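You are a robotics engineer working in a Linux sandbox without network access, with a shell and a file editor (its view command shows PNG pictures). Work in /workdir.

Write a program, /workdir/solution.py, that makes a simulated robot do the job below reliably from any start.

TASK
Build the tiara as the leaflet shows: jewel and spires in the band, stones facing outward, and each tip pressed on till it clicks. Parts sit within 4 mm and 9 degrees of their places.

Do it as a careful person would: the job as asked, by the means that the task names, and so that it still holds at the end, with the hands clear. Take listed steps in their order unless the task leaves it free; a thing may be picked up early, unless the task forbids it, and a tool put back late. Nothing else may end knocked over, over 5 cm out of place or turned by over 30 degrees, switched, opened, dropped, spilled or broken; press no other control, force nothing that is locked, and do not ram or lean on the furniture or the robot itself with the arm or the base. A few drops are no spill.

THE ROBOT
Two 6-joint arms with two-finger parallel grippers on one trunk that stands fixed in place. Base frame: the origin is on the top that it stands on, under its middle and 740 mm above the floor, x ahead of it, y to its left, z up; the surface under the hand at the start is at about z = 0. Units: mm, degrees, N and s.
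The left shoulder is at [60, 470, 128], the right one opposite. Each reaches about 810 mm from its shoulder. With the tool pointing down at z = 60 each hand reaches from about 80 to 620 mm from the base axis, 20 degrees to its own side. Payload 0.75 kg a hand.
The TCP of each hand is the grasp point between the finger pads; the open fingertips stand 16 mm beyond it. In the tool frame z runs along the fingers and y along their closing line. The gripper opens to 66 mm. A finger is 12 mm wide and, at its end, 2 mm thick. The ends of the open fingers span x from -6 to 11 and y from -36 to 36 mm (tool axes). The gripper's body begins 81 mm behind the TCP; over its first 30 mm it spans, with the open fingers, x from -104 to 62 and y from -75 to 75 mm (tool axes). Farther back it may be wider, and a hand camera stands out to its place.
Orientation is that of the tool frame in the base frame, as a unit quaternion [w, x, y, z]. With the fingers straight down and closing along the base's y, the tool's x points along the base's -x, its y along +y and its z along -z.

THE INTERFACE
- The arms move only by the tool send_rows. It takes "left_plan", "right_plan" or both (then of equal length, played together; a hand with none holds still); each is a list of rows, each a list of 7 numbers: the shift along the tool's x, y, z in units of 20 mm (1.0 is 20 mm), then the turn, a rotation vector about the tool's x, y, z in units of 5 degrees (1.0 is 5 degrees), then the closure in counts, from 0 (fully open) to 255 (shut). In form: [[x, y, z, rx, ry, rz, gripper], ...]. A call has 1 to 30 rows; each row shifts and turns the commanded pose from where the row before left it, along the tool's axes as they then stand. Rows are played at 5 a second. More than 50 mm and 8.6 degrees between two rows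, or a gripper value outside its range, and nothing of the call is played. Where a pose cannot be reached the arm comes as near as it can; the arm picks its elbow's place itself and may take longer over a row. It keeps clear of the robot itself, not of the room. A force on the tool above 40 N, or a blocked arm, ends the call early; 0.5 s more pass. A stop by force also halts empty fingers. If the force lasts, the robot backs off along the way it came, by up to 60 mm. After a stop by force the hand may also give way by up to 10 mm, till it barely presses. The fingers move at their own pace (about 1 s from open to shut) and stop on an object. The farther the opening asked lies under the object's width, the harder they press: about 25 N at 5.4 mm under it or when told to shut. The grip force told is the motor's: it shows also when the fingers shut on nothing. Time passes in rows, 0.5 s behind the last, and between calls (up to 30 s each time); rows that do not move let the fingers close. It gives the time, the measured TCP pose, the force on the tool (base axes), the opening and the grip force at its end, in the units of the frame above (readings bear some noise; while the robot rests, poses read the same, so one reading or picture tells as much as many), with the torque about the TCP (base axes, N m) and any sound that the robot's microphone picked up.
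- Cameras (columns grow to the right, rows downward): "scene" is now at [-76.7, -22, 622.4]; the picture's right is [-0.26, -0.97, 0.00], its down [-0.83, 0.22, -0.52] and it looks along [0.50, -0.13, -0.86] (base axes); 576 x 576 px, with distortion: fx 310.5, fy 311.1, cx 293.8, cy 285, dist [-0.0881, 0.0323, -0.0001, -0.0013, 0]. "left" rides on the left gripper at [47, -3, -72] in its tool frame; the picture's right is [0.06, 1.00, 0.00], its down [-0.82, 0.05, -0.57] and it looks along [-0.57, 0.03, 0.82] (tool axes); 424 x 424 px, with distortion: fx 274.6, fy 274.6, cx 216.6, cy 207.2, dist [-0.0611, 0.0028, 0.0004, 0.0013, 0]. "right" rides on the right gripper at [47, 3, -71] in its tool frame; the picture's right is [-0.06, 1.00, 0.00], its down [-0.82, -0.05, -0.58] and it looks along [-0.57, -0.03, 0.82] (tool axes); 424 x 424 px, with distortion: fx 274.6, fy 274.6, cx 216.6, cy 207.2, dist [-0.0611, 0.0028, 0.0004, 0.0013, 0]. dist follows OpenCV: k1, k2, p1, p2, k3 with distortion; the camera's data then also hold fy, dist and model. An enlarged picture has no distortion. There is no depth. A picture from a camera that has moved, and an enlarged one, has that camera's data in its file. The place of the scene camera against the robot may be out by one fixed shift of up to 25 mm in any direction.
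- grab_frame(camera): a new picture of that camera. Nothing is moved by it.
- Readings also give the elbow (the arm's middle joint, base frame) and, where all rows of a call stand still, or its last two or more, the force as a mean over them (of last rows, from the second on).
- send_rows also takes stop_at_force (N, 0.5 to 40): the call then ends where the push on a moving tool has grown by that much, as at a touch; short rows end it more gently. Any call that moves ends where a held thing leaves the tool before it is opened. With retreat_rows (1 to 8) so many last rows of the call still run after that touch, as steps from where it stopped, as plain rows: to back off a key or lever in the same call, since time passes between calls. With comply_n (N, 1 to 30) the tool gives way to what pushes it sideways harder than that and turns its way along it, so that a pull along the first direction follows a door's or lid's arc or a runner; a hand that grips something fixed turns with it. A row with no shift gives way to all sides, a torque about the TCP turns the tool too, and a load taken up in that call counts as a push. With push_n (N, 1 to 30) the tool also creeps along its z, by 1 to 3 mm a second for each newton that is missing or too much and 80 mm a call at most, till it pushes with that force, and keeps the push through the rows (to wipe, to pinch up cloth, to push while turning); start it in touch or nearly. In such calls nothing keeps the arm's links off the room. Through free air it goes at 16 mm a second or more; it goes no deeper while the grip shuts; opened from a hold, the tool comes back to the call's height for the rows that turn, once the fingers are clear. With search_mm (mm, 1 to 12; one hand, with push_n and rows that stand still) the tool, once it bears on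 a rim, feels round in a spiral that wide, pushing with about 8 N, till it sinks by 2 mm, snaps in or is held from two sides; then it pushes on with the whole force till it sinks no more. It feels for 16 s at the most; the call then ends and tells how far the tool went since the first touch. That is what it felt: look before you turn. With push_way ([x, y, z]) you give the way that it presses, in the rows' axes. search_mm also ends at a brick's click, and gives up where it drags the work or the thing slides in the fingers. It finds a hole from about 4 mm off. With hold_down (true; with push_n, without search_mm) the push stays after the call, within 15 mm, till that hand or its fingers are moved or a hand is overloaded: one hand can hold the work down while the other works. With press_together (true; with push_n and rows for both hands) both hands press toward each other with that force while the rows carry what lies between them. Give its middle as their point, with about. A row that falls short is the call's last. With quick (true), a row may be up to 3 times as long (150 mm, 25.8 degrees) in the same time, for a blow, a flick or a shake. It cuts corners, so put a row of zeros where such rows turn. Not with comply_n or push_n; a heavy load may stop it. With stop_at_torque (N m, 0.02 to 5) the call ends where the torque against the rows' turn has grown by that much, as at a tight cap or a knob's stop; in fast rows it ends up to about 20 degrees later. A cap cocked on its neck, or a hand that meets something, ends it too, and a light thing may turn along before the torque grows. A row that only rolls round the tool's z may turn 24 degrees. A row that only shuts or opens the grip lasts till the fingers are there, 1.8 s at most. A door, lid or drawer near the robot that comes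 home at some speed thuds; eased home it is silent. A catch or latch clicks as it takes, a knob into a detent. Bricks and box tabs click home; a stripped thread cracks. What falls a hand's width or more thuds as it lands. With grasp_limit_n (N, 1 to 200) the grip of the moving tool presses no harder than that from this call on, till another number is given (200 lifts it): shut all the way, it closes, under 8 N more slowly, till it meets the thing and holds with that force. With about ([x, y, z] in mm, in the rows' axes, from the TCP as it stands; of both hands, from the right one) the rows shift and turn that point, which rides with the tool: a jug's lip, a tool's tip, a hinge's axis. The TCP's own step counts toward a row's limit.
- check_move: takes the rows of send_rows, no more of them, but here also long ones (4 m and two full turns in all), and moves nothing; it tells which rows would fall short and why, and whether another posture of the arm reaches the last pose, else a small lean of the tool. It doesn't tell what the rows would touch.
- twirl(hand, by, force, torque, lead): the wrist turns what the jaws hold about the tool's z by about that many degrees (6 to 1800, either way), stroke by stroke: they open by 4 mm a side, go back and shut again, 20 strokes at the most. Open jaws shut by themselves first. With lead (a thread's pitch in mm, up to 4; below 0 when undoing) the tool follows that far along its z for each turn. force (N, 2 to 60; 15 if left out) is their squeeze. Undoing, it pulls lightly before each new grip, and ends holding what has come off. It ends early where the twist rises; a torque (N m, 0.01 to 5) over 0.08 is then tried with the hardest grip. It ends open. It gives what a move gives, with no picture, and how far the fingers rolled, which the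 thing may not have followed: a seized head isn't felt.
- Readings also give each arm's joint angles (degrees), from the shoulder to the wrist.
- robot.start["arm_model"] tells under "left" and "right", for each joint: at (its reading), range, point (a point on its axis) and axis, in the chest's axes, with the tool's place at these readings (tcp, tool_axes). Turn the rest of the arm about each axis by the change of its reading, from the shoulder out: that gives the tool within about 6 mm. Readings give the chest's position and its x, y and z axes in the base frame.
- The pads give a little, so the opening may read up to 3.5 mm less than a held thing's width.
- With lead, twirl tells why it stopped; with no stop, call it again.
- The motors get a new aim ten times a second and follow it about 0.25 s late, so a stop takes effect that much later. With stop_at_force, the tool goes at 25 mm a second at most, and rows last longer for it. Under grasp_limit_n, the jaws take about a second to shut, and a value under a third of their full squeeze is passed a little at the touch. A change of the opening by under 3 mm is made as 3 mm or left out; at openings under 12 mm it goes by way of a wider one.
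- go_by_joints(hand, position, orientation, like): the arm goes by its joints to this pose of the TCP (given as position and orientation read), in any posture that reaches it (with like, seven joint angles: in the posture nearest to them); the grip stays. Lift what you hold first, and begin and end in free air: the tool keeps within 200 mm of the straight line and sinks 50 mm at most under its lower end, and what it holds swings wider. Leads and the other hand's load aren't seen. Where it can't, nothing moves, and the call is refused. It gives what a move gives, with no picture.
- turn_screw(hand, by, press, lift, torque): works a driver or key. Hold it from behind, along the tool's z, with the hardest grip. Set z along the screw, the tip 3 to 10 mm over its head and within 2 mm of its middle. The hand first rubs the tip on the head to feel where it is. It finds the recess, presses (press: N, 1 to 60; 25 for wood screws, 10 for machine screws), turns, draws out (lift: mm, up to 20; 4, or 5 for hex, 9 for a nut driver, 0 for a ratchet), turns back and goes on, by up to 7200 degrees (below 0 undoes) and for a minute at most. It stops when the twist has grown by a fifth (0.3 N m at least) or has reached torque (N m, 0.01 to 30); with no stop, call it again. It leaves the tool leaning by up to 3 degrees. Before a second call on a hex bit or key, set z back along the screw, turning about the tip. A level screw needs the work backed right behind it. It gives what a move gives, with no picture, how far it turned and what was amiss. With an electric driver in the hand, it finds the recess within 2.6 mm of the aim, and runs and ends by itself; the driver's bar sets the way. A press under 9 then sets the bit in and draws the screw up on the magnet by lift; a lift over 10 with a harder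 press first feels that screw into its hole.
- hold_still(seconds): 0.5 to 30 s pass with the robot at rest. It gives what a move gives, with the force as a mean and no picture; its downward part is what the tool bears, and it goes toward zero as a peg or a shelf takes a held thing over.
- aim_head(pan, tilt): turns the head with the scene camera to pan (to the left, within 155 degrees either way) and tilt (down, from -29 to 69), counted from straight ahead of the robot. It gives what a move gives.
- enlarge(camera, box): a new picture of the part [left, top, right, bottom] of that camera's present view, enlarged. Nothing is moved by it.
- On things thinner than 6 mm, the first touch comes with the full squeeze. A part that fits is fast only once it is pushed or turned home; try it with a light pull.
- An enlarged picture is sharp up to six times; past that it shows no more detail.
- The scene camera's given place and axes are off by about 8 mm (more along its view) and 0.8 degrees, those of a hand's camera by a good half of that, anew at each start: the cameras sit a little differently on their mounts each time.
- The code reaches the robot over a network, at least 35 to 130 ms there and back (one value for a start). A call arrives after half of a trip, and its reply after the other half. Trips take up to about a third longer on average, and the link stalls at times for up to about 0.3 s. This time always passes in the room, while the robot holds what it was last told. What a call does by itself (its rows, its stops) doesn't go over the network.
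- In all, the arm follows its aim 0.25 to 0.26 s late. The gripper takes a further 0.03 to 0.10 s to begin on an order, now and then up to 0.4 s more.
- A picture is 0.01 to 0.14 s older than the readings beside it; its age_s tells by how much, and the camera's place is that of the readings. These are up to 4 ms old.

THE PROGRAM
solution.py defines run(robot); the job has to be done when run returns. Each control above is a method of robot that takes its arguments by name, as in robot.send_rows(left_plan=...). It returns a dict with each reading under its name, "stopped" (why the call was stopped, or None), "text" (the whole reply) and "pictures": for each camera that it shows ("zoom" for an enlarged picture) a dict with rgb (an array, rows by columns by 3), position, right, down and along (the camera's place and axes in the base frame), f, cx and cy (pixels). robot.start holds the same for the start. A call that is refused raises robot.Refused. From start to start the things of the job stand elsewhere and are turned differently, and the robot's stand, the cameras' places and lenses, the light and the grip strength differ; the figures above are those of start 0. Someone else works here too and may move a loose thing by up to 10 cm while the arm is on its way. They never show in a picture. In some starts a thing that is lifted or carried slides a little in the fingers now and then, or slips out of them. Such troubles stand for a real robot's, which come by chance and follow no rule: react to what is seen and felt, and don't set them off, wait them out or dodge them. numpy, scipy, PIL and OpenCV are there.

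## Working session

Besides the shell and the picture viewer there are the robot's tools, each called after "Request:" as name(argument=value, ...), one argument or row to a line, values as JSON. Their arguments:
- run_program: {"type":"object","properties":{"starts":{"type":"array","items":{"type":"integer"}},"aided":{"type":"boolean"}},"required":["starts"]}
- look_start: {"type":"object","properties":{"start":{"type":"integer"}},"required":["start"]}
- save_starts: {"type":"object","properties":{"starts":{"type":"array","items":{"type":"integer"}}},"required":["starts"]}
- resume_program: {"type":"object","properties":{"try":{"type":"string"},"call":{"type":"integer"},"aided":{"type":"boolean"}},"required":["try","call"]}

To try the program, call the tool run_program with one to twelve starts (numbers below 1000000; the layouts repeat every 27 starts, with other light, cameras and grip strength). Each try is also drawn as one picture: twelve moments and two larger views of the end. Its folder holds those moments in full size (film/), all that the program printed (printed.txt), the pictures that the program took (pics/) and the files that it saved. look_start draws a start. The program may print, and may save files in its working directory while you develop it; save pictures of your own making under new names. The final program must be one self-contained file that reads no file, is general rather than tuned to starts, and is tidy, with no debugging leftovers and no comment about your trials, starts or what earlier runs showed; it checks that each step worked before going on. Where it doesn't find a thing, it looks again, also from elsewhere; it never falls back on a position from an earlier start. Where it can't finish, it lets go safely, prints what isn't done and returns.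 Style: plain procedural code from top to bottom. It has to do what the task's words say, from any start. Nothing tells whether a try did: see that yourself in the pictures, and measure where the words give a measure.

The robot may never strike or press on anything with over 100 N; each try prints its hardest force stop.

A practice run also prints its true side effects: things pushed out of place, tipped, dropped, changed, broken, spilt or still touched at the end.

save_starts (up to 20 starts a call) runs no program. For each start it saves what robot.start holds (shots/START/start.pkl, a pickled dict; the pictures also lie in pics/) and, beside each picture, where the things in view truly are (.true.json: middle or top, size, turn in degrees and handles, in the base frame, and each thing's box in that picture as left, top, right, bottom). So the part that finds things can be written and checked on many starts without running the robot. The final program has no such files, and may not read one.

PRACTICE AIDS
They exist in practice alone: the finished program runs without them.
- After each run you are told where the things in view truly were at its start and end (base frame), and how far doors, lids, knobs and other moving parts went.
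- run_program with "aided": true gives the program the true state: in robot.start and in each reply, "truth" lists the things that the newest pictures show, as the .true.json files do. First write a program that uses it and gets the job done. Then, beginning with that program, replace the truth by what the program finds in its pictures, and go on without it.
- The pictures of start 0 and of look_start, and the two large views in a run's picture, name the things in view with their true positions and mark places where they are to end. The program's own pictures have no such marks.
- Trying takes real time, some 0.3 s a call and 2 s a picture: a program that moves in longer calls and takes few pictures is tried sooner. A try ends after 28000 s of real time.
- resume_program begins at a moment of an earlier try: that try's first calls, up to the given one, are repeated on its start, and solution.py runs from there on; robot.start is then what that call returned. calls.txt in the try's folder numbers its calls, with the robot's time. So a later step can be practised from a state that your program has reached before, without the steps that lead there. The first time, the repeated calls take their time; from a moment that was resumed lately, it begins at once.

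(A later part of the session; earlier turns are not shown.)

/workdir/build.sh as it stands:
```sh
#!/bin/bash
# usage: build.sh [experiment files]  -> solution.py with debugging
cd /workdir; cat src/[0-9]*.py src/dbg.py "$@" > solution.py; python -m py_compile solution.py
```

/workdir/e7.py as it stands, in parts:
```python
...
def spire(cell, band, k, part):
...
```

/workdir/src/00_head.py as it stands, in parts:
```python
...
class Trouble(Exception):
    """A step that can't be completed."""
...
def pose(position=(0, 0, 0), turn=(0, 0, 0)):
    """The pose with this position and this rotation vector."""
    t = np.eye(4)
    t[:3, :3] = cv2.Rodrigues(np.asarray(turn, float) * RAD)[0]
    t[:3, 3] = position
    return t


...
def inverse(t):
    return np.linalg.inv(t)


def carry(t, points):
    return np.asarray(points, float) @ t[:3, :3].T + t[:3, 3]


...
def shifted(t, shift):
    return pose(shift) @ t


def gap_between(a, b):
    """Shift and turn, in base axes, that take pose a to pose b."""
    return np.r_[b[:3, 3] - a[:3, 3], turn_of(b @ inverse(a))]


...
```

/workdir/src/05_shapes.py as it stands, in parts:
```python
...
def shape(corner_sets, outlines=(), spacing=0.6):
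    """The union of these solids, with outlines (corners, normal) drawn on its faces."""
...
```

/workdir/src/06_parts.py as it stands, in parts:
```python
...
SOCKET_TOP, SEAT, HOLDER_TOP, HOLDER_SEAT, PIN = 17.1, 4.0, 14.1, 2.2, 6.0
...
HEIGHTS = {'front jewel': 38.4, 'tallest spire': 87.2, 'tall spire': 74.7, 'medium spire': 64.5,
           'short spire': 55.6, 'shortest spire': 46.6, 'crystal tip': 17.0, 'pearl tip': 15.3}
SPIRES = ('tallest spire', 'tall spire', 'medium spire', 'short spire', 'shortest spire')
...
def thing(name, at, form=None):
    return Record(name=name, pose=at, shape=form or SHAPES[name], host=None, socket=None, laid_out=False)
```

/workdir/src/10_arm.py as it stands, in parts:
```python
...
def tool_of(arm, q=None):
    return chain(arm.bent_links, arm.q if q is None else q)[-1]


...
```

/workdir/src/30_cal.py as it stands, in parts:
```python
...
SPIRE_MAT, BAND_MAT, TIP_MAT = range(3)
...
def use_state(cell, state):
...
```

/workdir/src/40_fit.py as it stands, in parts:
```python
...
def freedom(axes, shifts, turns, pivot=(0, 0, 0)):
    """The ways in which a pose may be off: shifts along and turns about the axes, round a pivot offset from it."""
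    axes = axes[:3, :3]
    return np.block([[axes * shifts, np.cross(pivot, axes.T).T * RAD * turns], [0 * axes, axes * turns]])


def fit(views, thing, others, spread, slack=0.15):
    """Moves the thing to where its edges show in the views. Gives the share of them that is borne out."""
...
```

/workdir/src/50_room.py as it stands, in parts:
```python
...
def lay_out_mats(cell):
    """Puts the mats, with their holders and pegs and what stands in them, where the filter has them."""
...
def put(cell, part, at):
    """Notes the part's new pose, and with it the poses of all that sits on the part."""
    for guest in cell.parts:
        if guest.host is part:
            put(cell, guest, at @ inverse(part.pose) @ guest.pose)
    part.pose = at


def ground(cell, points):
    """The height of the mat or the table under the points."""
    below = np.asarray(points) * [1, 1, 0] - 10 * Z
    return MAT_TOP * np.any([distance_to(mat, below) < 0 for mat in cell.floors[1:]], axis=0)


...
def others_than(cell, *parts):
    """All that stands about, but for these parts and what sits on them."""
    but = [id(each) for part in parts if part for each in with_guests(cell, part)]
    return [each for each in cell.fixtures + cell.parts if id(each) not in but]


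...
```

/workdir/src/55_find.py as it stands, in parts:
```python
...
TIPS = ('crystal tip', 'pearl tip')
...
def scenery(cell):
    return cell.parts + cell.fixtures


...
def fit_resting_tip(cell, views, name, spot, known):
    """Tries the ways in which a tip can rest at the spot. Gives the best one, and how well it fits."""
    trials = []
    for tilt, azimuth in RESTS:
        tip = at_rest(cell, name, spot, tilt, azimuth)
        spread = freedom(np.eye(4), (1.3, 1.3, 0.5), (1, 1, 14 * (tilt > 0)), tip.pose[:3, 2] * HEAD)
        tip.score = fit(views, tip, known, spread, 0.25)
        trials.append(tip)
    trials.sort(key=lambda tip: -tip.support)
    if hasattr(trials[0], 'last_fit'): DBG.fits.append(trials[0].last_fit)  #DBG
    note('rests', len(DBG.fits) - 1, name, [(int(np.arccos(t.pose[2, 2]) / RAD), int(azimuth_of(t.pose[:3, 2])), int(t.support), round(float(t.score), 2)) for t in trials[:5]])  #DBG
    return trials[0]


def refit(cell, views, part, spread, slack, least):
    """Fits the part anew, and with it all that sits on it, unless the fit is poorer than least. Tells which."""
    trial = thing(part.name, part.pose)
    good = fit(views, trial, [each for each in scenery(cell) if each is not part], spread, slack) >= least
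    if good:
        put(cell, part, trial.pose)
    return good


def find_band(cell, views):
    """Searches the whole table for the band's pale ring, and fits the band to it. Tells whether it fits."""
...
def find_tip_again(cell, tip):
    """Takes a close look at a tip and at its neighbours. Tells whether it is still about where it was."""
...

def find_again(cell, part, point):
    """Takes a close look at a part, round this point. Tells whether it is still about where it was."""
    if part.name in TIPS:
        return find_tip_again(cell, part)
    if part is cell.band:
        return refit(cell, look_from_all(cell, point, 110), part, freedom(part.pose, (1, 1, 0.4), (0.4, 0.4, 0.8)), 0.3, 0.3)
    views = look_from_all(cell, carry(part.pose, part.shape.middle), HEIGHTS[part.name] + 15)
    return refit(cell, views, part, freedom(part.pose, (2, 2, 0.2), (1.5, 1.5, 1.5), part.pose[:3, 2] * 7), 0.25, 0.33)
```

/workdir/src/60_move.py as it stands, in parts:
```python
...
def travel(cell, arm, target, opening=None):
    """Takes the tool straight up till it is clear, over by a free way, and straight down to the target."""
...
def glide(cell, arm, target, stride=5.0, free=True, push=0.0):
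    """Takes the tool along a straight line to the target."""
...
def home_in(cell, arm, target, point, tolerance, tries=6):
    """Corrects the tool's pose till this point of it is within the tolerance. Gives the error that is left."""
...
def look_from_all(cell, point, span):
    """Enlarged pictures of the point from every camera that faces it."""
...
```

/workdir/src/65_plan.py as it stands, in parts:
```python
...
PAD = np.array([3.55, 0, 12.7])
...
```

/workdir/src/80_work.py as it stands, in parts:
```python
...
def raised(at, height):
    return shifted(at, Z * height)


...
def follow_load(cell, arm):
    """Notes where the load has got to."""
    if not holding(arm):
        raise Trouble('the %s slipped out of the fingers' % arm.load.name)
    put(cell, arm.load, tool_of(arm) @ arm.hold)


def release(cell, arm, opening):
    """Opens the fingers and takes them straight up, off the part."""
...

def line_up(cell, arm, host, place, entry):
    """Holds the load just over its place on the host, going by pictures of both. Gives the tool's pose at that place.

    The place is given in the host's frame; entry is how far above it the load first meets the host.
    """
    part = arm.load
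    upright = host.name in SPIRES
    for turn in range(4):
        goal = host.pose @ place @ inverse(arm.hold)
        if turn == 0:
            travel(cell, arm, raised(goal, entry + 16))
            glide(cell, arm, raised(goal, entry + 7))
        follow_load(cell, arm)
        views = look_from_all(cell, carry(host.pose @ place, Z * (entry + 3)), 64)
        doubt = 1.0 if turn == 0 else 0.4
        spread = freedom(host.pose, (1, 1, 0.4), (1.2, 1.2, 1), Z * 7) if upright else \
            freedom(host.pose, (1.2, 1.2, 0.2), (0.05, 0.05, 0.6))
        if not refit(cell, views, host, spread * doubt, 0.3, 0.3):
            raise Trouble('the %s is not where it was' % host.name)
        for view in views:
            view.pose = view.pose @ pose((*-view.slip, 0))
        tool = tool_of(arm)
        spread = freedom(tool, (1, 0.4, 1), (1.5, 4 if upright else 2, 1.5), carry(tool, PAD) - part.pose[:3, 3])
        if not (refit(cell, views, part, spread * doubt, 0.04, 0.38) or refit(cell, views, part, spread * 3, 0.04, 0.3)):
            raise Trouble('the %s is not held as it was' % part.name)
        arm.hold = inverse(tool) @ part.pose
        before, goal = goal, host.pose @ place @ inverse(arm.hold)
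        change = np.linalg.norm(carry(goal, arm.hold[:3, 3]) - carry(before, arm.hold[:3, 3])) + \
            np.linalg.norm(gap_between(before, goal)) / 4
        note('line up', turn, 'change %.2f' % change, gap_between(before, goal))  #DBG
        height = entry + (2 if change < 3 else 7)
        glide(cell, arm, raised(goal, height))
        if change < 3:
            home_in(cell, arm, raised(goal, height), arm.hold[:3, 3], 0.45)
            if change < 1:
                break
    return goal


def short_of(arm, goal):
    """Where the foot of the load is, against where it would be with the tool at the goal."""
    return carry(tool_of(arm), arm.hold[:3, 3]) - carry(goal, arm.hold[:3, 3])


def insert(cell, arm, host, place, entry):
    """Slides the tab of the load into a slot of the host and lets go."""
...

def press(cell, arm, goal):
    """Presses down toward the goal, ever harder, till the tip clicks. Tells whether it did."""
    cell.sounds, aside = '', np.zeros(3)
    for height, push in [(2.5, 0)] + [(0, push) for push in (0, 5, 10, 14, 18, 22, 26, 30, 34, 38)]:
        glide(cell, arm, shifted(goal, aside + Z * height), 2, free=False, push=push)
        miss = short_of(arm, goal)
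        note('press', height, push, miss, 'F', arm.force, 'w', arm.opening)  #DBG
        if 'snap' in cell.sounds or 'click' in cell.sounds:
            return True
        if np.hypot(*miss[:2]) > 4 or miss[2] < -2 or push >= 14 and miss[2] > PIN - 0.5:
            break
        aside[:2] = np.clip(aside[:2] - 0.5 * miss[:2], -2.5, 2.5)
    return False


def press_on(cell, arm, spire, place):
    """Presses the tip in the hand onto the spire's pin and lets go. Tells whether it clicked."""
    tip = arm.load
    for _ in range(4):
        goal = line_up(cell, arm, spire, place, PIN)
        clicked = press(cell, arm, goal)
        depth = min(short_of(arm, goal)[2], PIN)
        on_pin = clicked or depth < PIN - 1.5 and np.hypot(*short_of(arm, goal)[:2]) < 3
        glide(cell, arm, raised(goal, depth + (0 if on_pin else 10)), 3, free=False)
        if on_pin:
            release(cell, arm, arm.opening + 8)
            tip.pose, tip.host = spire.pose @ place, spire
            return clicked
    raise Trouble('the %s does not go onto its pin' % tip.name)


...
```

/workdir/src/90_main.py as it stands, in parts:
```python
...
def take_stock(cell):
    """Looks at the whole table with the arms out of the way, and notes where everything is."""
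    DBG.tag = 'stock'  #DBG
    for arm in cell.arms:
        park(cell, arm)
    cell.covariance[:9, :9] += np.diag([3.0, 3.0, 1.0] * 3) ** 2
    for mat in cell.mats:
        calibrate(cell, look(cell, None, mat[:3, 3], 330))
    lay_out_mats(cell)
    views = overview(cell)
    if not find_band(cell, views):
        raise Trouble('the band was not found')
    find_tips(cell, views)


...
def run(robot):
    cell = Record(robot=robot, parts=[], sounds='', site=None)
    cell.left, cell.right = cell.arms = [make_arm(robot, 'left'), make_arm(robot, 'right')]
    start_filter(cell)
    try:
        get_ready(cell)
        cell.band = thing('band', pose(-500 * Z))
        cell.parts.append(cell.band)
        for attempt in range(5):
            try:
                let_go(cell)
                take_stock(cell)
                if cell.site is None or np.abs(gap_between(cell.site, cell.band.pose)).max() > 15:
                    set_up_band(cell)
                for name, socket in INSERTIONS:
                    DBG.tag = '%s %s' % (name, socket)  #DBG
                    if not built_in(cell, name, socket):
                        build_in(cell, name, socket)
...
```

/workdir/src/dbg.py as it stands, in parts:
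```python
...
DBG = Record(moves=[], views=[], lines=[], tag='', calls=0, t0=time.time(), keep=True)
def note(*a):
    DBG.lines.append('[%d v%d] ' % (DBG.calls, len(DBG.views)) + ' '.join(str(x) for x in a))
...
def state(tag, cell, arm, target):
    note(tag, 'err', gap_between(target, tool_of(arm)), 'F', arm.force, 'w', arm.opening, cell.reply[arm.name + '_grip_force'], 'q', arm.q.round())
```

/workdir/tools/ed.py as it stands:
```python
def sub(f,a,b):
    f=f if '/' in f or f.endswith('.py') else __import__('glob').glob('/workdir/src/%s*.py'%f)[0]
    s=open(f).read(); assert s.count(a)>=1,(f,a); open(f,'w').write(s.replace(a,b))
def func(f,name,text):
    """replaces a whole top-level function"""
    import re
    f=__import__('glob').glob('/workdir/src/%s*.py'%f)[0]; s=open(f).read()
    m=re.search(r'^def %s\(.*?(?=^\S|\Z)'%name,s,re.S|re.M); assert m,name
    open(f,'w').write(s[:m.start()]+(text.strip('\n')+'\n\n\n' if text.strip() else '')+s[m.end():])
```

View /workdir/v/s.png

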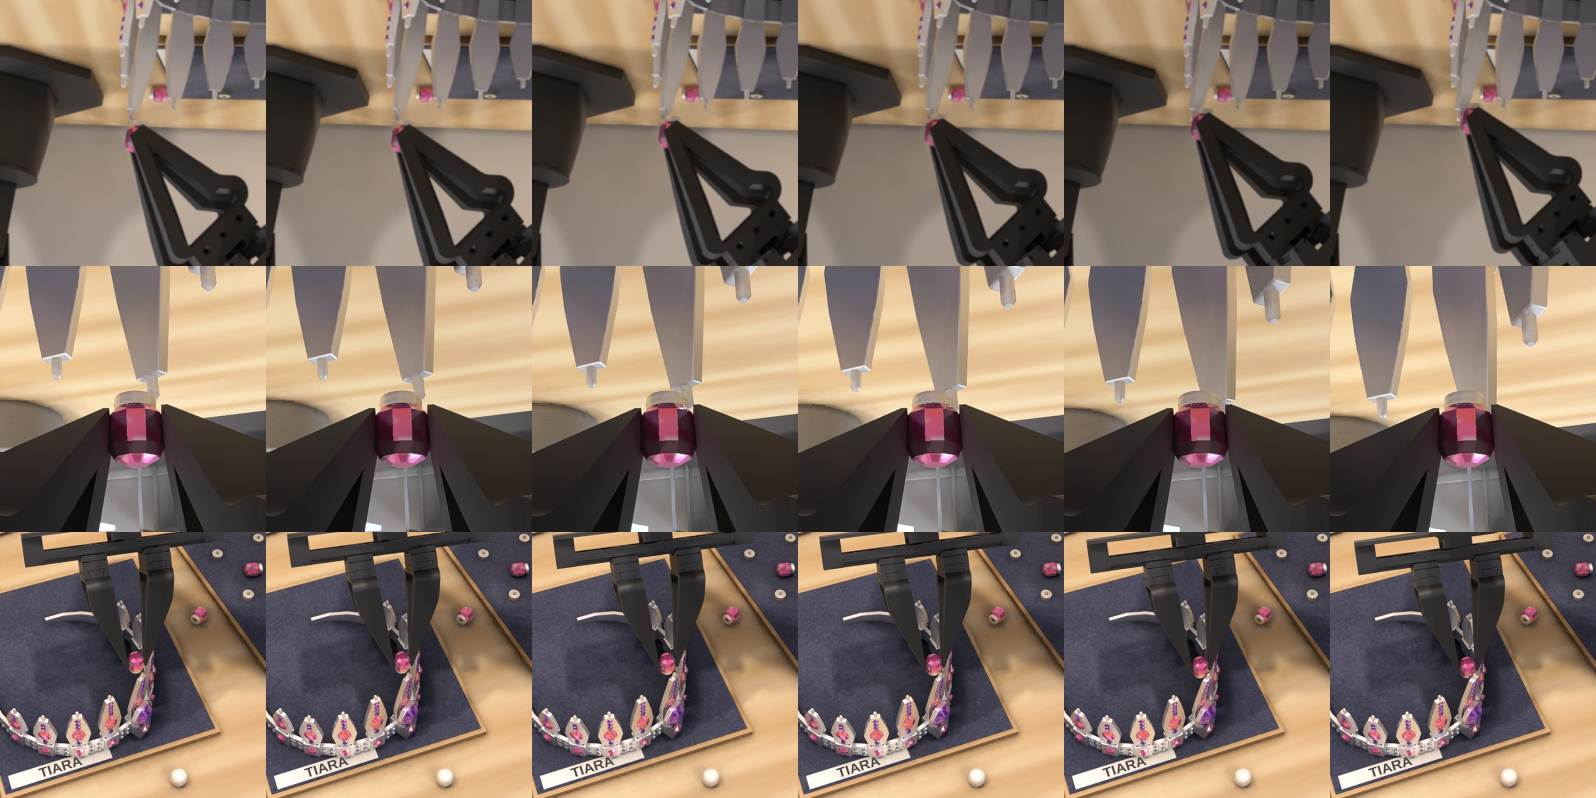

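```bash
cd /workdir && python - <<'E'
import sys; sys.path.insert(0,'tools')
from ed import *
func('55','refit','''
def refit(cell, views, part, spread, slack, least):
    """Fits the part anew, and with it all that sits on it, unless the fit is poorer than least. Tells which."""
    trial = thing(part.name, part.pose)
    part.score = fit(views, trial, [each for each in scenery(cell) if each is not part], spread, slack)
    if part.score >= least:
        put(cell, part, trial.pose)
    return part.score >= least
''')
sub('55','''    trials = []
    for azimuth in 10 * turn + np.array([0, -14, 14]):
        trial = thing('band', pose(middle, Z * azimuth))
        feet = ground(cell, carry(trial.pose, trial.shape.cloud))
        trial.pose[2, 3] = feet.max() * (1 if feet.mean() > 6 else 0.8)
        tilt = 0.3 if np.ptp(feet) == 0 else 3
        for share in (1, 0.3):
            spread = freedom(trial.pose, (3, 3, tilt / 2), (tilt, tilt, 4)) * share
            trial.score = fit(views, trial, others_than(cell, cell.band), spread, 0.3)
        trials.append(trial)
    best = max(trials, key=lambda trial: trial.score)
    if best.score > 0.3:
        put(cell, cell.band, best.pose)
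    return best.score > 0.3
''','''    band, best = cell.band, (0.3, cell.band.pose)
    for azimuth in 10 * turn + np.array([0, -11, 11, -22, 22]):
        feet = ground(cell, carry(pose(middle, Z * azimuth), band.shape.cloud))
        put(cell, band, pose(middle + Z * feet.max() * (1 if feet.mean() > 6 else 0.8), Z * azimuth))
        tilt = 0.3 if np.ptp(feet) == 0 else 3
        for share in (1, 0.3):
            refit(cell, views, band, freedom(band.pose, (3, 3, tilt / 2), (tilt, tilt, 4)) * share, 0.3, 0)
        best = max(best, (band.score, band.pose), key=lambda trial: trial[0])
    put(cell, band, best[1])
    return best[0] > 0.3
''')
func('55','find_again','''
def find_again(cell, part, point):
    """Takes a close look at a part, round this point. Tells whether it is still about where it was."""
    if part.name in TIPS:
        return find_tip_again(cell, part)
    if part is cell.band:
        return refit(cell, look_from_all(cell, point, 110), part, freedom(part.pose, (1, 1, 0.4), (0.4, 0.4, 0.8)), 0.3, 0.3)
    views = look_from_all(cell, carry(part.pose, part.shape.middle), HEIGHTS[part.name] + 20)
    if not any(refit(cell, views, part, freedom(part.pose, (wide, wide, 0.2), (1.5, 1.5, 1.5), part.pose[:3, 2] * 7), 0.25, least)
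               for wide, least in ((2, 0.42), (4.5, 0.33))):
        return False
    seen = part.pose
    cell.state[3 * SPIRE_MAT:][:2] += 0.7 * (carry(seen, Z * 7) - part.host.pose[:3, 3])[:2]
    use_state(cell, cell.state)
    lay_out_mats(cell)
    part.pose = seen
    return True
''')
func('80','line_up','''
def line_up(cell, arm, host, place, entry):
    """Holds the load just over its place on the host, going by pictures of both. Gives the tool's pose at that place.

    The place is given in the host's frame; entry is how far above it the load first meets the host.
    """
    part = arm.load
    upright = host.name in SPIRES
    goal, height = host.pose @ place @ inverse(arm.hold), entry + 8
    if np.abs(gap_between(tool_of(arm), raised(goal, height))).max() > 8:
        travel(cell, arm, raised(goal, entry + 16))
    glide(cell, arm, raised(goal, height))
    for turn in range(7):
        follow_load(cell, arm)
        views = look_from_all(cell, carry(host.pose @ place, Z * (entry + 3)), 64)
        spread = freedom(host.pose, (1, 1, 0.4), (1.5, 1.5, 1), Z * 7) if upright else \\
            freedom(host.pose, (1.2, 1.2, 0.2), (0.05, 0.05, 0.6))
        if not refit(cell, views, host, spread * (1.0 if turn == 0 or upright else 0.4), 0.3, 0.3):
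            raise Trouble('the %s is not where it was' % host.name)
        for view in views:
            view.pose = view.pose @ pose((*-view.slip, 0))
        tool = tool_of(arm)
        spread = freedom(tool, (1, 0.4, 1), (1.5, 4 if upright else 2, 1.5), carry(tool, PAD) - part.pose[:3, 3])
        if not (refit(cell, views, part, spread * (1.0 if turn == 0 else 0.4), 0.04, 0.38)
                or refit(cell, views, part, spread * 3, 0.04, 0.3)):
            raise Trouble('the %s is not held as it was' % part.name)
        arm.hold = inverse(tool) @ part.pose
        goal = host.pose @ place @ inverse(arm.hold)
        miss, tilt = short_of(arm, goal), np.linalg.norm(gap_between(tool, goal)[3:])
        note('line up', turn, miss, 'tilt %.1f' % tilt)  #DBG
        if turn and miss[2] < entry + 5.5 and np.hypot(*miss[:2]) < 0.6 + turn / 10 and tilt < 2 + turn / 2:
            break
        height = entry + (3.5 if np.hypot(*miss[:2]) + tilt / 3 < 4.5 else 8)
        glide(cell, arm, raised(goal, height))
        if height < entry + 8:
            home_in(cell, arm, raised(goal, height), arm.hold[:3, 3], 0.5, 4)
    return goal
''')
func('80','press','''
def press(cell, arm, goal):
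    """Presses down toward the goal, ever harder, till the tip clicks. Tells whether it did."""
    cell.sounds, aside = '', np.zeros(3)
    for height, push in [(2.5, 0)] + [(0, push) for push in (0, 5, 10, 14, 18, 22, 26, 30, 34, 38)]:
        glide(cell, arm, shifted(goal, aside + Z * height), 2, free=False, push=push)
        miss = short_of(arm, goal)
        note('press', height, push, miss, 'F', arm.force, 'w', arm.opening)  #DBG
        if 'snap' in cell.sounds or 'click' in cell.sounds:
            return True
        if np.hypot(*miss[:2]) > 4 or miss[2] < -1.5 or push >= 14 and miss[2] > PIN - 0.5:
            break
        aside[:2] = np.clip(aside[:2] - 0.5 * miss[:2], -2.5, 2.5)
    return False


def comes_along(cell, arm, spire, goal):
    """Lifts the tip a little, and tells whether the spire hangs on it."""
    tip, stood = arm.load, spire.pose
    glide(cell, arm, raised(goal, PIN + 4), 2, free=False)
    follow_load(cell, arm)
    views = look_from_all(cell, tip.pose[:3, 3] - 15 * Z, 80)
    hanging = thing(spire.name, raised(stood, 7))
    standing = thing(spire.name, stood)
    for trial, rise in ((hanging, 1.5), (standing, 0.4)):
        fit(views, trial, others_than(cell, spire), freedom(stood, (1, 1, rise), (2.5, 2.5, 1.5), Z * 7), 0.3)
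    note('PULL', hanging.support, standing.support, hanging.pose[2, 3] - stood[2, 3])  #DBG
    return hanging.support > standing.support and hanging.pose[2, 3] > stood[2, 3] + 3
''')
func('80','press_on','''
def press_on(cell, arm, spire, place):
    """Presses the tip in the hand onto the spire's pin and lets go. Tells whether it clicked."""
    tip = arm.load
    for _ in range(5):
        goal = line_up(cell, arm, spire, place, PIN)
        clicked = press(cell, arm, goal)
        if clicked or comes_along(cell, arm, spire, goal):
            clicked = clicked or press(cell, arm, goal)
            glide(cell, arm, raised(goal, np.clip(short_of(arm, goal)[2], -1, PIN)), 3, free=False)
            release(cell, arm, arm.opening + 8)
            tip.pose, tip.host = spire.pose @ place, spire
            return clicked
    raise Trouble('the %s does not go onto its pin' % tip.name)
''')
sub('90','''    if not find_band(cell, views):''','''    band = cell.band
    if not (band.pose[2, 3] > -5 and refit(cell, look_from_all(cell, band.pose[:3, 3] + 15 * Z, 230), band,
                                           freedom(band.pose, (2, 2, 0.3), (0.2, 0.2, 2)), 0.3, 0.36)
            or find_band(cell, views)):''')
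sub('90','range(5):\n            try','range(7):\n            try')
E
./build.sh
```

```text
(no output)
```

Request:
run_program(
  starts=[31,32,33,34,36,38,39,41],
)

```text
start 31: the program ran to its end; ended at 1263 s after 928 calls; force stops 0; side effects: none; picture: runs/019_start31/film.png
truly, at the start (base frame, mm): tiara band middle [231.0, -140.0, 17.0], turned 171.0 degrees; front jewel middle [195.0, 145.0, 29.0], turned -95.0 degrees; shortest spire middle [190.0, 51.0, 33.0], turned -95.0 degrees; short spire middle [258.0, 45.0, 38.0], turned -95.0 degrees; medium spire middle [266.0, 139.0, 42.0], turned -95.0 degrees; tall spire middle [334.0, 133.0, 47.0], turned -95.0 degrees; tallest spire middle [204.0, 191.0, 53.0], turned -95.0 degrees; tall spire middle [338.0, 179.0, 47.0], turned -95.0 degrees; medium spire middle [262.0, 92.0, 42.0], turned -95.0 degrees; short spire middle [194.0, 98.0, 38.0], turned -95.0 degrees; shortest spire middle [270.0, 185.0, 33.0], turned -95.0 degrees; crystal tip middle [428.0, -205.0, 7.0], turned -36.0 degrees; pearl tip middle [390.0, -221.0, 8.0], turned -160.0 degrees; crystal tip middle [289.0, -416.0, 7.0], turned 164.0 degrees; pearl tip middle [431.0, -26.0, 8.0], turned 30.0 degrees; crystal tip middle [118.0, -109.0, 7.0], turned -126.0 degrees
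truly, at the end (base frame, mm): tiara band middle [237.0, -101.0, 17.0], turned -90.0 degrees; front jewel middle [164.0, -100.0, 32.0], turned -90.0 degrees; shortest spire middle [244.0, -173.0, 36.0], turned -2.0 degrees; short spire middle [219.0, -35.0, 40.0], turned -156.0 degrees; medium spire middle [196.0, -51.0, 45.0], turned -135.0 degrees; tall spire middle [181.0, -127.0, 50.0], turned -68.0 degrees; tallest spire middle [176.0, -100.0, 56.0], turned -91.0 degrees; tall spire middle [181.0, -74.0, 50.0], turned -112.0 degrees; medium spire middle [195.0, -150.0, 45.0], turned -46.0 degrees; short spire middle [218.0, -166.0, 40.0], turned -24.0 degrees; shortest spire middle [245.0, -29.0, 36.0], turned -179.0 degrees; crystal tip middle [244.0, -173.0, 62.0], turned 0.0 degrees; pearl tip middle [181.0, -74.0, 89.0], turned 22.0 degrees; crystal tip middle [195.0, -150.0, 80.0], turned 39.0 degrees; pearl tip middle [219.0, -35.0, 70.0], turned -180.0 degrees; crystal tip middle [176.0, -100.0, 102.0], turned -65.0 degrees
missing []

start 32: the program ran to its end; ended at 1588 s after 1259 calls; force stops 0; side effects: none; picture: runs/019_start32/film.png
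truly, at the start (base frame, mm): tiara band middle [216.0, -119.0, 17.0], turned -70.0 degrees; front jewel middle [170.0, 131.0, 29.0], turned -91.0 degrees; shortest spire middle [172.0, 37.0, 33.0], turned -91.0 degrees; short spire middle [240.0, 36.0, 38.0], turned -91.0 degrees; medium spire middle [241.0, 130.0, 42.0], turned -91.0 degrees; tall spire middle [309.0, 130.0, 47.0], turned -91.0 degrees; tallest spire middle [175.0, 178.0, 53.0], turned -91.0 degrees; tall spire middle [309.0, 177.0, 47.0], turned -91.0 degrees; medium spire middle [240.0, 83.0, 42.0], turned -91.0 degrees; short spire middle [172.0, 84.0, 38.0], turned -91.0 degrees; shortest spire middle [241.0, 177.0, 33.0], turned -91.0 degrees; crystal tip middle [213.0, -422.0, 7.0], turned -169.0 degrees; pearl tip middle [220.0, -289.0, 16.0], turned 143.0 degrees; crystal tip middle [396.0, -137.0, 7.0], turned 17.0 degrees; pearl tip middle [161.0, -376.0, 7.0], turned -77.0 degrees; crystal tip middle [410.0, -121.0, 7.0], turned 78.0 degrees
truly, at the end (base frame, mm): tiara band middle [233.0, -102.0, 17.0], turned -92.0 degrees; front jewel middle [160.0, -100.0, 32.0], turned -92.0 degrees; shortest spire middle [238.0, -175.0, 36.0], turned -4.0 degrees; short spire middle [217.0, -36.0, 40.0], turned -158.0 degrees; medium spire middle [194.0, -51.0, 45.0], turned -137.0 degrees; tall spire middle [176.0, -127.0, 50.0], turned -69.0 degrees; tallest spire middle [172.0, -100.0, 56.0], turned -92.0 degrees; tall spire middle [178.0, -74.0, 50.0], turned -115.0 degrees; medium spire middle [190.0, -150.0, 45.0], turned -48.0 degrees; short spire middle [212.0, -167.0, 40.0], turned -26.0 degrees; shortest spire middle [244.0, -31.0, 36.0], turned 180.0 degrees; crystal tip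 middle [244.0, -31.0, 62.0], turned -59.0 degrees; pearl tip middle [176.0, -127.0, 89.0], turned 132.0 degrees; crystal tip middle [238.0, -175.0, 62.0], turned 107.0 degrees; pearl tip middle [217.0, -36.0, 70.0], turned -47.0 degrees; crystal tip middle [194.0, -51.0, 80.0], turned -51.0 degrees
the tallest spire does not go into its slot
the pearl tip is not where it was
missing []

start 33: the program crashed; ended at 7 s after 5 calls; force stops 0; side effects: none; picture: runs/019_start33/film.png
truly, at the start (base frame, mm): tiara band middle [315.0, -145.0, 17.0], turned -2.0 degrees; front jewel middle [222.0, 73.0, 29.0], turned -87.0 degrees; shortest spire middle [231.0, -20.0, 33.0], turned -87.0 degrees; short spire middle [299.0, -16.0, 38.0], turned -87.0 degrees; medium spire middle [293.0, 77.0, 42.0], turned -87.0 degrees; tall spire middle [361.0, 82.0, 47.0], turned -87.0 degrees; tallest spire middle [224.0, 120.0, 53.0], turned -87.0 degrees; tall spire middle [358.0, 128.0, 47.0], turned -87.0 degrees; medium spire middle [296.0, 31.0, 42.0], turned -87.0 degrees; short spire middle [228.0, 27.0, 38.0], turned -87.0 degrees; shortest spire middle [290.0, 124.0, 33.0], turned -87.0 degrees; crystal tip middle [282.0, -483.0, 7.0], turned 164.0 degrees; pearl tip middle [145.0, -360.0, 8.0], turned -85.0 degrees; crystal tip middle [182.0, -197.0, 7.0], turned -20.0 degrees; pearl tip middle [179.0, -168.0, 8.0], turned 10.0 degrees; crystal tip middle [300.0, -280.0, 9.0], turned -100.0 degrees
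truly, at the end (base frame, mm): tiara band middle [315.0, -145.0, 17.0], turned -2.0 degrees; front jewel middle [222.0, 73.0, 29.0], turned -87.0 degrees; shortest spire middle [231.0, -20.0, 33.0], turned -87.0 degrees; short spire middle [299.0, -16.0, 38.0], turned -87.0 degrees; medium spire middle [293.0, 77.0, 42.0], turned -87.0 degrees; tall spire middle [361.0, 82.0, 47.0], turned -87.0 degrees; tallest spire middle [224.0, 120.0, 53.0], turned -87.0 degrees; tall spire middle [358.0, 128.0, 47.0], turned -87.0 degrees; medium spire middle [296.0, 31.0, 42.0], turned -87.0 degrees; short spire middle [228.0, 27.0, 38.0], turned -87.0 degrees; shortest spire middle [290.0, 124.0, 33.0], turned -87.0 degrees; crystal tip middle [282.0, -483.0, 7.0], turned 164.0 degrees; pearl tip middle [145.0, -360.0, 8.0], turned -85.0 degrees; crystal tip middle [182.0, -197.0, 7.0], turned -20.0 degrees; pearl tip middle [179.0, -168.0, 8.0], turned 10.0 degrees; crystal tip middle [300.0, -280.0, 9.0], turned -100.0 degrees
Traceback (most recent call last):
  File "solution.py", line 1773, in run
    get_ready(cell)
    ~~~~~~~~~^^^^^^
  File "solution.py", line 1441, in get_ready
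    raise Trouble('the three mats were not found')
<run_path>.Trouble: the three mats were not found

start 34: the program crashed; ended at 0 s after 0 calls; force stops 0; side effects: none; picture: runs/019_start34/film.png
truly, at the start (base frame, mm): tiara band middle [307.0, -164.0, 17.0], turned -90.0 degrees; front jewel middle [314.0, 92.0, 29.0], turned -94.0 degrees; shortest spire middle [311.0, -2.0, 33.0], turned -94.0 degrees; short spire middle [379.0, -7.0, 38.0], turned -94.0 degrees; medium spire middle [385.0, 87.0, 42.0], turned -94.0 degrees; tall spire middle [453.0, 83.0, 47.0], turned -94.0 degrees; tallest spire middle [322.0, 139.0, 53.0], turned -94.0 degrees; tall spire middle [456.0, 130.0, 47.0], turned -94.0 degrees; medium spire middle [382.0, 40.0, 42.0], turned -94.0 degrees; short spire middle [314.0, 45.0, 38.0], turned -94.0 degrees; shortest spire middle [388.0, 134.0, 33.0], turned -94.0 degrees; crystal tip middle [232.0, -364.0, 15.0], turned -121.0 degrees; pearl tip middle [163.0, -148.0, 8.0], turned 129.0 degrees; crystal tip middle [472.0, -372.0, 7.0], turned 179.0 degrees; pearl tip middle [399.0, -445.0, 16.0], turned -111.0 degrees; crystal tip middle [204.0, -122.0, 15.0], turned 140.0 degrees
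truly, at the end (base frame, mm): tiara band middle [307.0, -164.0, 17.0], turned -90.0 degrees; front jewel middle [314.0, 92.0, 29.0], turned -94.0 degrees; shortest spire middle [311.0, -2.0, 33.0], turned -94.0 degrees; short spire middle [379.0, -7.0, 38.0], turned -94.0 degrees; medium spire middle [385.0, 87.0, 42.0], turned -94.0 degrees; tall spire middle [453.0, 83.0, 47.0], turned -94.0 degrees; tallest spire middle [322.0, 139.0, 53.0], turned -94.0 degrees; tall spire middle [456.0, 130.0, 47.0], turned -94.0 degrees; medium spire middle [382.0, 40.0, 42.0], turned -94.0 degrees; short spire middle [314.0, 45.0, 38.0], turned -94.0 degrees; shortest spire middle [388.0, 134.0, 33.0], turned -94.0 degrees; crystal tip middle [232.0, -364.0, 15.0], turned -121.0 degrees; pearl tip middle [163.0, -148.0, 8.0], turned 129.0 degrees; crystal tip middle [472.0, -372.0, 7.0], turned 179.0 degrees; pearl tip middle [399.0, -445.0, 16.0], turned -111.0 degrees; crystal tip middle [204.0, -122.0, 15.0], turned 140.0 degrees
Traceback (most recent call last):
  File "solution.py", line 1773, in run
    get_ready(cell)
    ~~~~~~~~~^^^^^^
  File "solution.py", line 1438, in get_ready
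    follow(cell, arm, [joints_for(arm, each) for each in poses], 32, FULL_OPENING, free=False)
    ~~~~~~^^^^^^^^^^^^^^^^^^^^^^^^^^^^^^^^^^^^^^^^^^^^^^^^^^^^^^^^^^^^^^^^^^^^^^^^^^^^^^^^^^^^
  File "solution.py", line 373, in follow
    way = np.clip((q - here) / 0.06, -1, 1)
                   ~~^~~~~~
TypeError: unsupported operand type(s) for -: 'NoneType' and 'float'

start 36: the program ran to its end; ended at 1295 s after 1059 calls; force stops 0; side effects: none; picture: runs/019_start36/film.png
truly, at the start (base frame, mm): tiara band middle [214.0, -146.0, 17.0], turned -159.0 degrees; front jewel middle [214.0, 88.0, 29.0], turned -90.0 degrees; shortest spire middle [217.0, -6.0, 33.0], turned -90.0 degrees; short spire middle [285.0, -7.0, 38.0], turned -90.0 degrees; medium spire middle [285.0, 87.0, 42.0], turned -90.0 degrees; tall spire middle [353.0, 87.0, 47.0], turned -90.0 degrees; tallest spire middle [219.0, 135.0, 53.0], turned -90.0 degrees; tall spire middle [353.0, 134.0, 47.0], turned -90.0 degrees; medium spire middle [285.0, 40.0, 42.0], turned -90.0 degrees; short spire middle [217.0, 41.0, 38.0], turned -90.0 degrees; shortest spire middle [285.0, 134.0, 33.0], turned -90.0 degrees; crystal tip middle [205.0, -442.0, 15.0], turned 118.0 degrees; pearl tip middle [370.0, -516.0, 8.0], turned -57.0 degrees; crystal tip middle [449.0, -461.0, 7.0], turned -129.0 degrees; pearl tip middle [353.0, -260.0, 7.0], turned 165.0 degrees; crystal tip middle [452.0, -387.0, 7.0], turned 127.0 degrees
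truly, at the end (base frame, mm): tiara band middle [272.0, -137.0, 17.0], turned -76.0 degrees; front jewel middle [201.0, -155.0, 32.0], turned -76.0 degrees; shortest spire middle [262.0, -65.0, 36.0], turned -164.0 degrees; short spire middle [238.0, -77.0, 40.0], turned -142.0 degrees; medium spire middle [244.0, -196.0, 45.0], turned -31.0 degrees; tall spire middle [224.0, -177.0, 50.0], turned -53.0 degrees; tallest spire middle [212.0, -152.0, 56.0], turned -76.0 degrees; tall spire middle [211.0, -125.0, 50.0], turned -98.0 degrees; medium spire middle [220.0, -99.0, 45.0], turned -120.0 degrees; short spire middle [270.0, -205.0, 40.0], turned -10.0 degrees; shortest spire middle [297.0, -204.0, 36.0], turned 12.0 degrees; crystal tip middle [244.0, -196.0, 80.0], turned -14.0 degrees; pearl tip middle [224.0, -177.0, 89.0], turned -167.0 degrees; crystal tip middle [297.0, -204.0, 62.0], turned 13.0 degrees; pearl tip middle [238.0, -78.0, 70.0], turned -62.0 degrees; crystal tip middle [220.0, -99.0, 80.0], turned -20.0 degrees
the crystal tip is not held as it was
the right arm fell short of its goal
missing []

start 38: the program ran to its end; ended at 1136 s after 861 calls; force stops 0; side effects: none; picture: runs/019_start38/film.png
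truly, at the start (base frame, mm): tiara band middle [280.0, -235.0, 17.0], turned -81.0 degrees; front jewel middle [198.0, 31.0, 29.0], turned -86.0 degrees; shortest spire middle [207.0, -63.0, 33.0], turned -86.0 degrees; short spire middle [275.0, -59.0, 38.0], turned -86.0 degrees; medium spire middle [269.0, 35.0, 42.0], turned -86.0 degrees; tall spire middle [337.0, 40.0, 47.0], turned -86.0 degrees; tallest spire middle [199.0, 78.0, 53.0], turned -86.0 degrees; tall spire middle [333.0, 87.0, 47.0], turned -86.0 degrees; medium spire middle [272.0, -12.0, 42.0], turned -86.0 degrees; short spire middle [204.0, -16.0, 38.0], turned -86.0 degrees; shortest spire middle [266.0, 82.0, 33.0], turned -86.0 degrees; crystal tip middle [216.0, -378.0, 15.0], turned -33.0 degrees; pearl tip middle [160.0, -356.0, 8.0], turned 121.0 degrees; crystal tip middle [322.0, -569.0, 7.0], turned -98.0 degrees; pearl tip middle [389.0, -466.0, 16.0], turned -15.0 degrees; crystal tip middle [304.0, -520.0, 7.0], turned -98.0 degrees
truly, at the end (base frame, mm): tiara band middle [287.0, -203.0, 17.0], turned -89.0 degrees; front jewel middle [214.0, -204.0, 32.0], turned -89.0 degrees; shortest spire middle [294.0, -131.0, 36.0], turned -177.0 degrees; short spire middle [267.0, -137.0, 40.0], turned -155.0 degrees; medium spire middle [246.0, -254.0, 45.0], turned -45.0 degrees; tall spire middle [231.0, -231.0, 50.0], turned -67.0 degrees; tallest spire middle [225.0, -204.0, 56.0], turned -88.0 degrees; tall spire middle [230.0, -177.0, 50.0], turned -111.0 degrees; medium spire middle [245.0, -154.0, 45.0], turned -137.0 degrees; short spire middle [269.0, -269.0, 40.0], turned -21.0 degrees; shortest spire middle [296.0, -275.0, 36.0], turned -1.0 degrees; crystal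 tip middle [225.0, -204.0, 102.0], turned 1.0 degrees; pearl tip middle [269.0, -269.0, 70.0], turned 167.0 degrees; crystal tip middle [296.0, -275.0, 62.0], turned -21.0 degrees; pearl tip middle [230.0, -177.0, 89.0], turned 47.0 degrees; crystal tip middle [245.0, -154.0, 80.0], turned -59.0 degrees
missing []

start 39: the program crashed; ended at 0 s after 0 calls; force stops 0; side effects: none; picture: runs/019_start39/film.png
truly, at the start (base frame, mm): tiara band middle [319.0, -115.0, 17.0], turned -90.0 degrees; front jewel middle [197.0, 141.0, 29.0], turned -96.0 degrees; shortest spire middle [190.0, 47.0, 33.0], turned -96.0 degrees; short spire middle [258.0, 40.0, 38.0], turned -96.0 degrees; medium spire middle [268.0, 133.0, 42.0], turned -96.0 degrees; tall spire middle [336.0, 126.0, 47.0], turned -96.0 degrees; tallest spire middle [207.0, 187.0, 53.0], turned -96.0 degrees; tall spire middle [341.0, 173.0, 47.0], turned -96.0 degrees; medium spire middle [263.0, 86.0, 42.0], turned -96.0 degrees; short spire middle [195.0, 94.0, 38.0], turned -96.0 degrees; shortest spire middle [273.0, 180.0, 33.0], turned -96.0 degrees; crystal tip middle [241.0, -412.0, 15.0], turned 1.0 degrees; pearl tip middle [488.0, -390.0, 8.0], turned -88.0 degrees; crystal tip middle [159.0, -347.0, 7.0], turned -102.0 degrees; pearl tip middle [186.0, -228.0, 8.0], turned 106.0 degrees; crystal tip middle [170.0, -94.0, 7.0], turned 109.0 degrees
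truly, at the end (base frame, mm): tiara band middle [319.0, -115.0, 17.0], turned -90.0 degrees; front jewel middle [197.0, 141.0, 29.0], turned -96.0 degrees; shortest spire middle [190.0, 47.0, 33.0], turned -96.0 degrees; short spire middle [258.0, 40.0, 38.0], turned -96.0 degrees; medium spire middle [268.0, 133.0, 42.0], turned -96.0 degrees; tall spire middle [336.0, 126.0, 47.0], turned -96.0 degrees; tallest spire middle [207.0, 187.0, 53.0], turned -96.0 degrees; tall spire middle [341.0, 173.0, 47.0], turned -96.0 degrees; medium spire middle [263.0, 86.0, 42.0], turned -96.0 degrees; short spire middle [195.0, 94.0, 38.0], turned -96.0 degrees; shortest spire middle [273.0, 180.0, 33.0], turned -96.0 degrees; crystal tip middle [241.0, -412.0, 15.0], turned 1.0 degrees; pearl tip middle [488.0, -390.0, 8.0], turned -88.0 degrees; crystal tip middle [159.0, -347.0, 7.0], turned -102.0 degrees; pearl tip middle [186.0, -228.0, 8.0], turned 106.0 degrees; crystal tip middle [170.0, -94.0, 7.0], turned 109.0 degrees
Traceback (most recent call last):
  File "solution.py", line 1773, in run
    get_ready(cell)
    ~~~~~~~~~^^^^^^
  File "solution.py", line 1438, in get_ready
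    follow(cell, arm, [joints_for(arm, each) for each in poses], 32, FULL_OPENING, free=False)
    ~~~~~~^^^^^^^^^^^^^^^^^^^^^^^^^^^^^^^^^^^^^^^^^^^^^^^^^^^^^^^^^^^^^^^^^^^^^^^^^^^^^^^^^^^^
  File "solution.py", line 373, in follow
    way = np.clip((q - here) / 0.06, -1, 1)
                   ~~^~~~~~
TypeError: unsupported operand type(s) for -: 'NoneType' and 'float'

start 41: the program ran to its end; ended at 474 s after 451 calls; force stops 0; side effects: none; picture: runs/019_start41/film.png
truly, at the start (base frame, mm): tiara band middle [325.0, -156.0, 17.0], turned -12.0 degrees; front jewel middle [262.0, 74.0, 29.0], turned -91.0 degrees; shortest spire middle [264.0, -20.0, 33.0], turned -91.0 degrees; short spire middle [332.0, -20.0, 38.0], turned -91.0 degrees; medium spire middle [333.0, 74.0, 42.0], turned -91.0 degrees; tall spire middle [401.0, 73.0, 47.0], turned -91.0 degrees; tallest spire middle [267.0, 121.0, 53.0], turned -91.0 degrees; tall spire middle [402.0, 120.0, 47.0], turned -91.0 degrees; medium spire middle [333.0, 27.0, 42.0], turned -91.0 degrees; short spire middle [265.0, 27.0, 38.0], turned -91.0 degrees; shortest spire middle [334.0, 121.0, 33.0], turned -91.0 degrees; crystal tip middle [146.0, -114.0, 7.0], turned -52.0 degrees; pearl tip middle [268.0, -321.0, 16.0], turned -41.0 degrees; crystal tip middle [438.0, -312.0, 7.0], turned 31.0 degrees; pearl tip middle [408.0, -393.0, 15.0], turned -52.0 degrees; crystal tip middle [480.0, -330.0, 7.0], turned -112.0 degrees
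truly, at the end (base frame, mm): tiara band middle [313.0, -188.0, 17.0], turned -74.0 degrees; front jewel middle [242.0, -208.0, 32.0], turned -76.0 degrees; shortest spire middle [263.0, -22.0, 33.0], turned -91.0 degrees; short spire middle [331.0, -23.0, 38.0], turned -90.0 degrees; medium spire middle [332.0, 71.0, 42.0], turned -90.0 degrees; tall spire middle [357.0, -46.0, 10.0], turned -50.0 degrees; tallest spire middle [254.0, -205.0, 56.0], turned -74.0 degrees; tall spire middle [400.0, 118.0, 47.0], turned -90.0 degrees; medium spire middle [332.0, 24.0, 42.0], turned -90.0 degrees; short spire middle [264.0, 25.0, 38.0], turned -91.0 degrees; shortest spire middle [332.0, 118.0, 33.0], turned -90.0 degrees; crystal tip middle [146.0, -114.0, 7.0], turned -52.0 degrees; pearl tip middle [268.0, -321.0, 16.0], turned -41.0 degrees; crystal tip middle [438.0, -312.0, 7.0], turned 31.0 degrees; pearl tip middle [408.0, -393.0, 15.0], turned -52.0 degrees; crystal tip middle [480.0, -330.0, 7.0], turned -112.0 degrees
the right arm was stopped: stopped in row 8 (right hand): the held thing left the tool; the commanded pose is now the measured one
the tall spire is not where it was
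the tall spire is not where it was
the tall spire is not where it was
the tall spire is not where it was
the tall spire is not where it was
the tall spire is not where it was
missing [('tall spire', 1), ('tall spire', -1), ('medium spire', 2), ('medium spire', -2), ('short spire', 3), ('short spire', -3), ('shortest spire', 4), ('shortest spire', -4), ('crystal tip', 0), ('crystal tip', 2), ('crystal tip', -2), ('crystal tip', 4), ('crystal tip', -4), ('pearl tip', 1), ('pearl tip', -1), ('pearl tip', 3), ('pearl tip', -3)]
```

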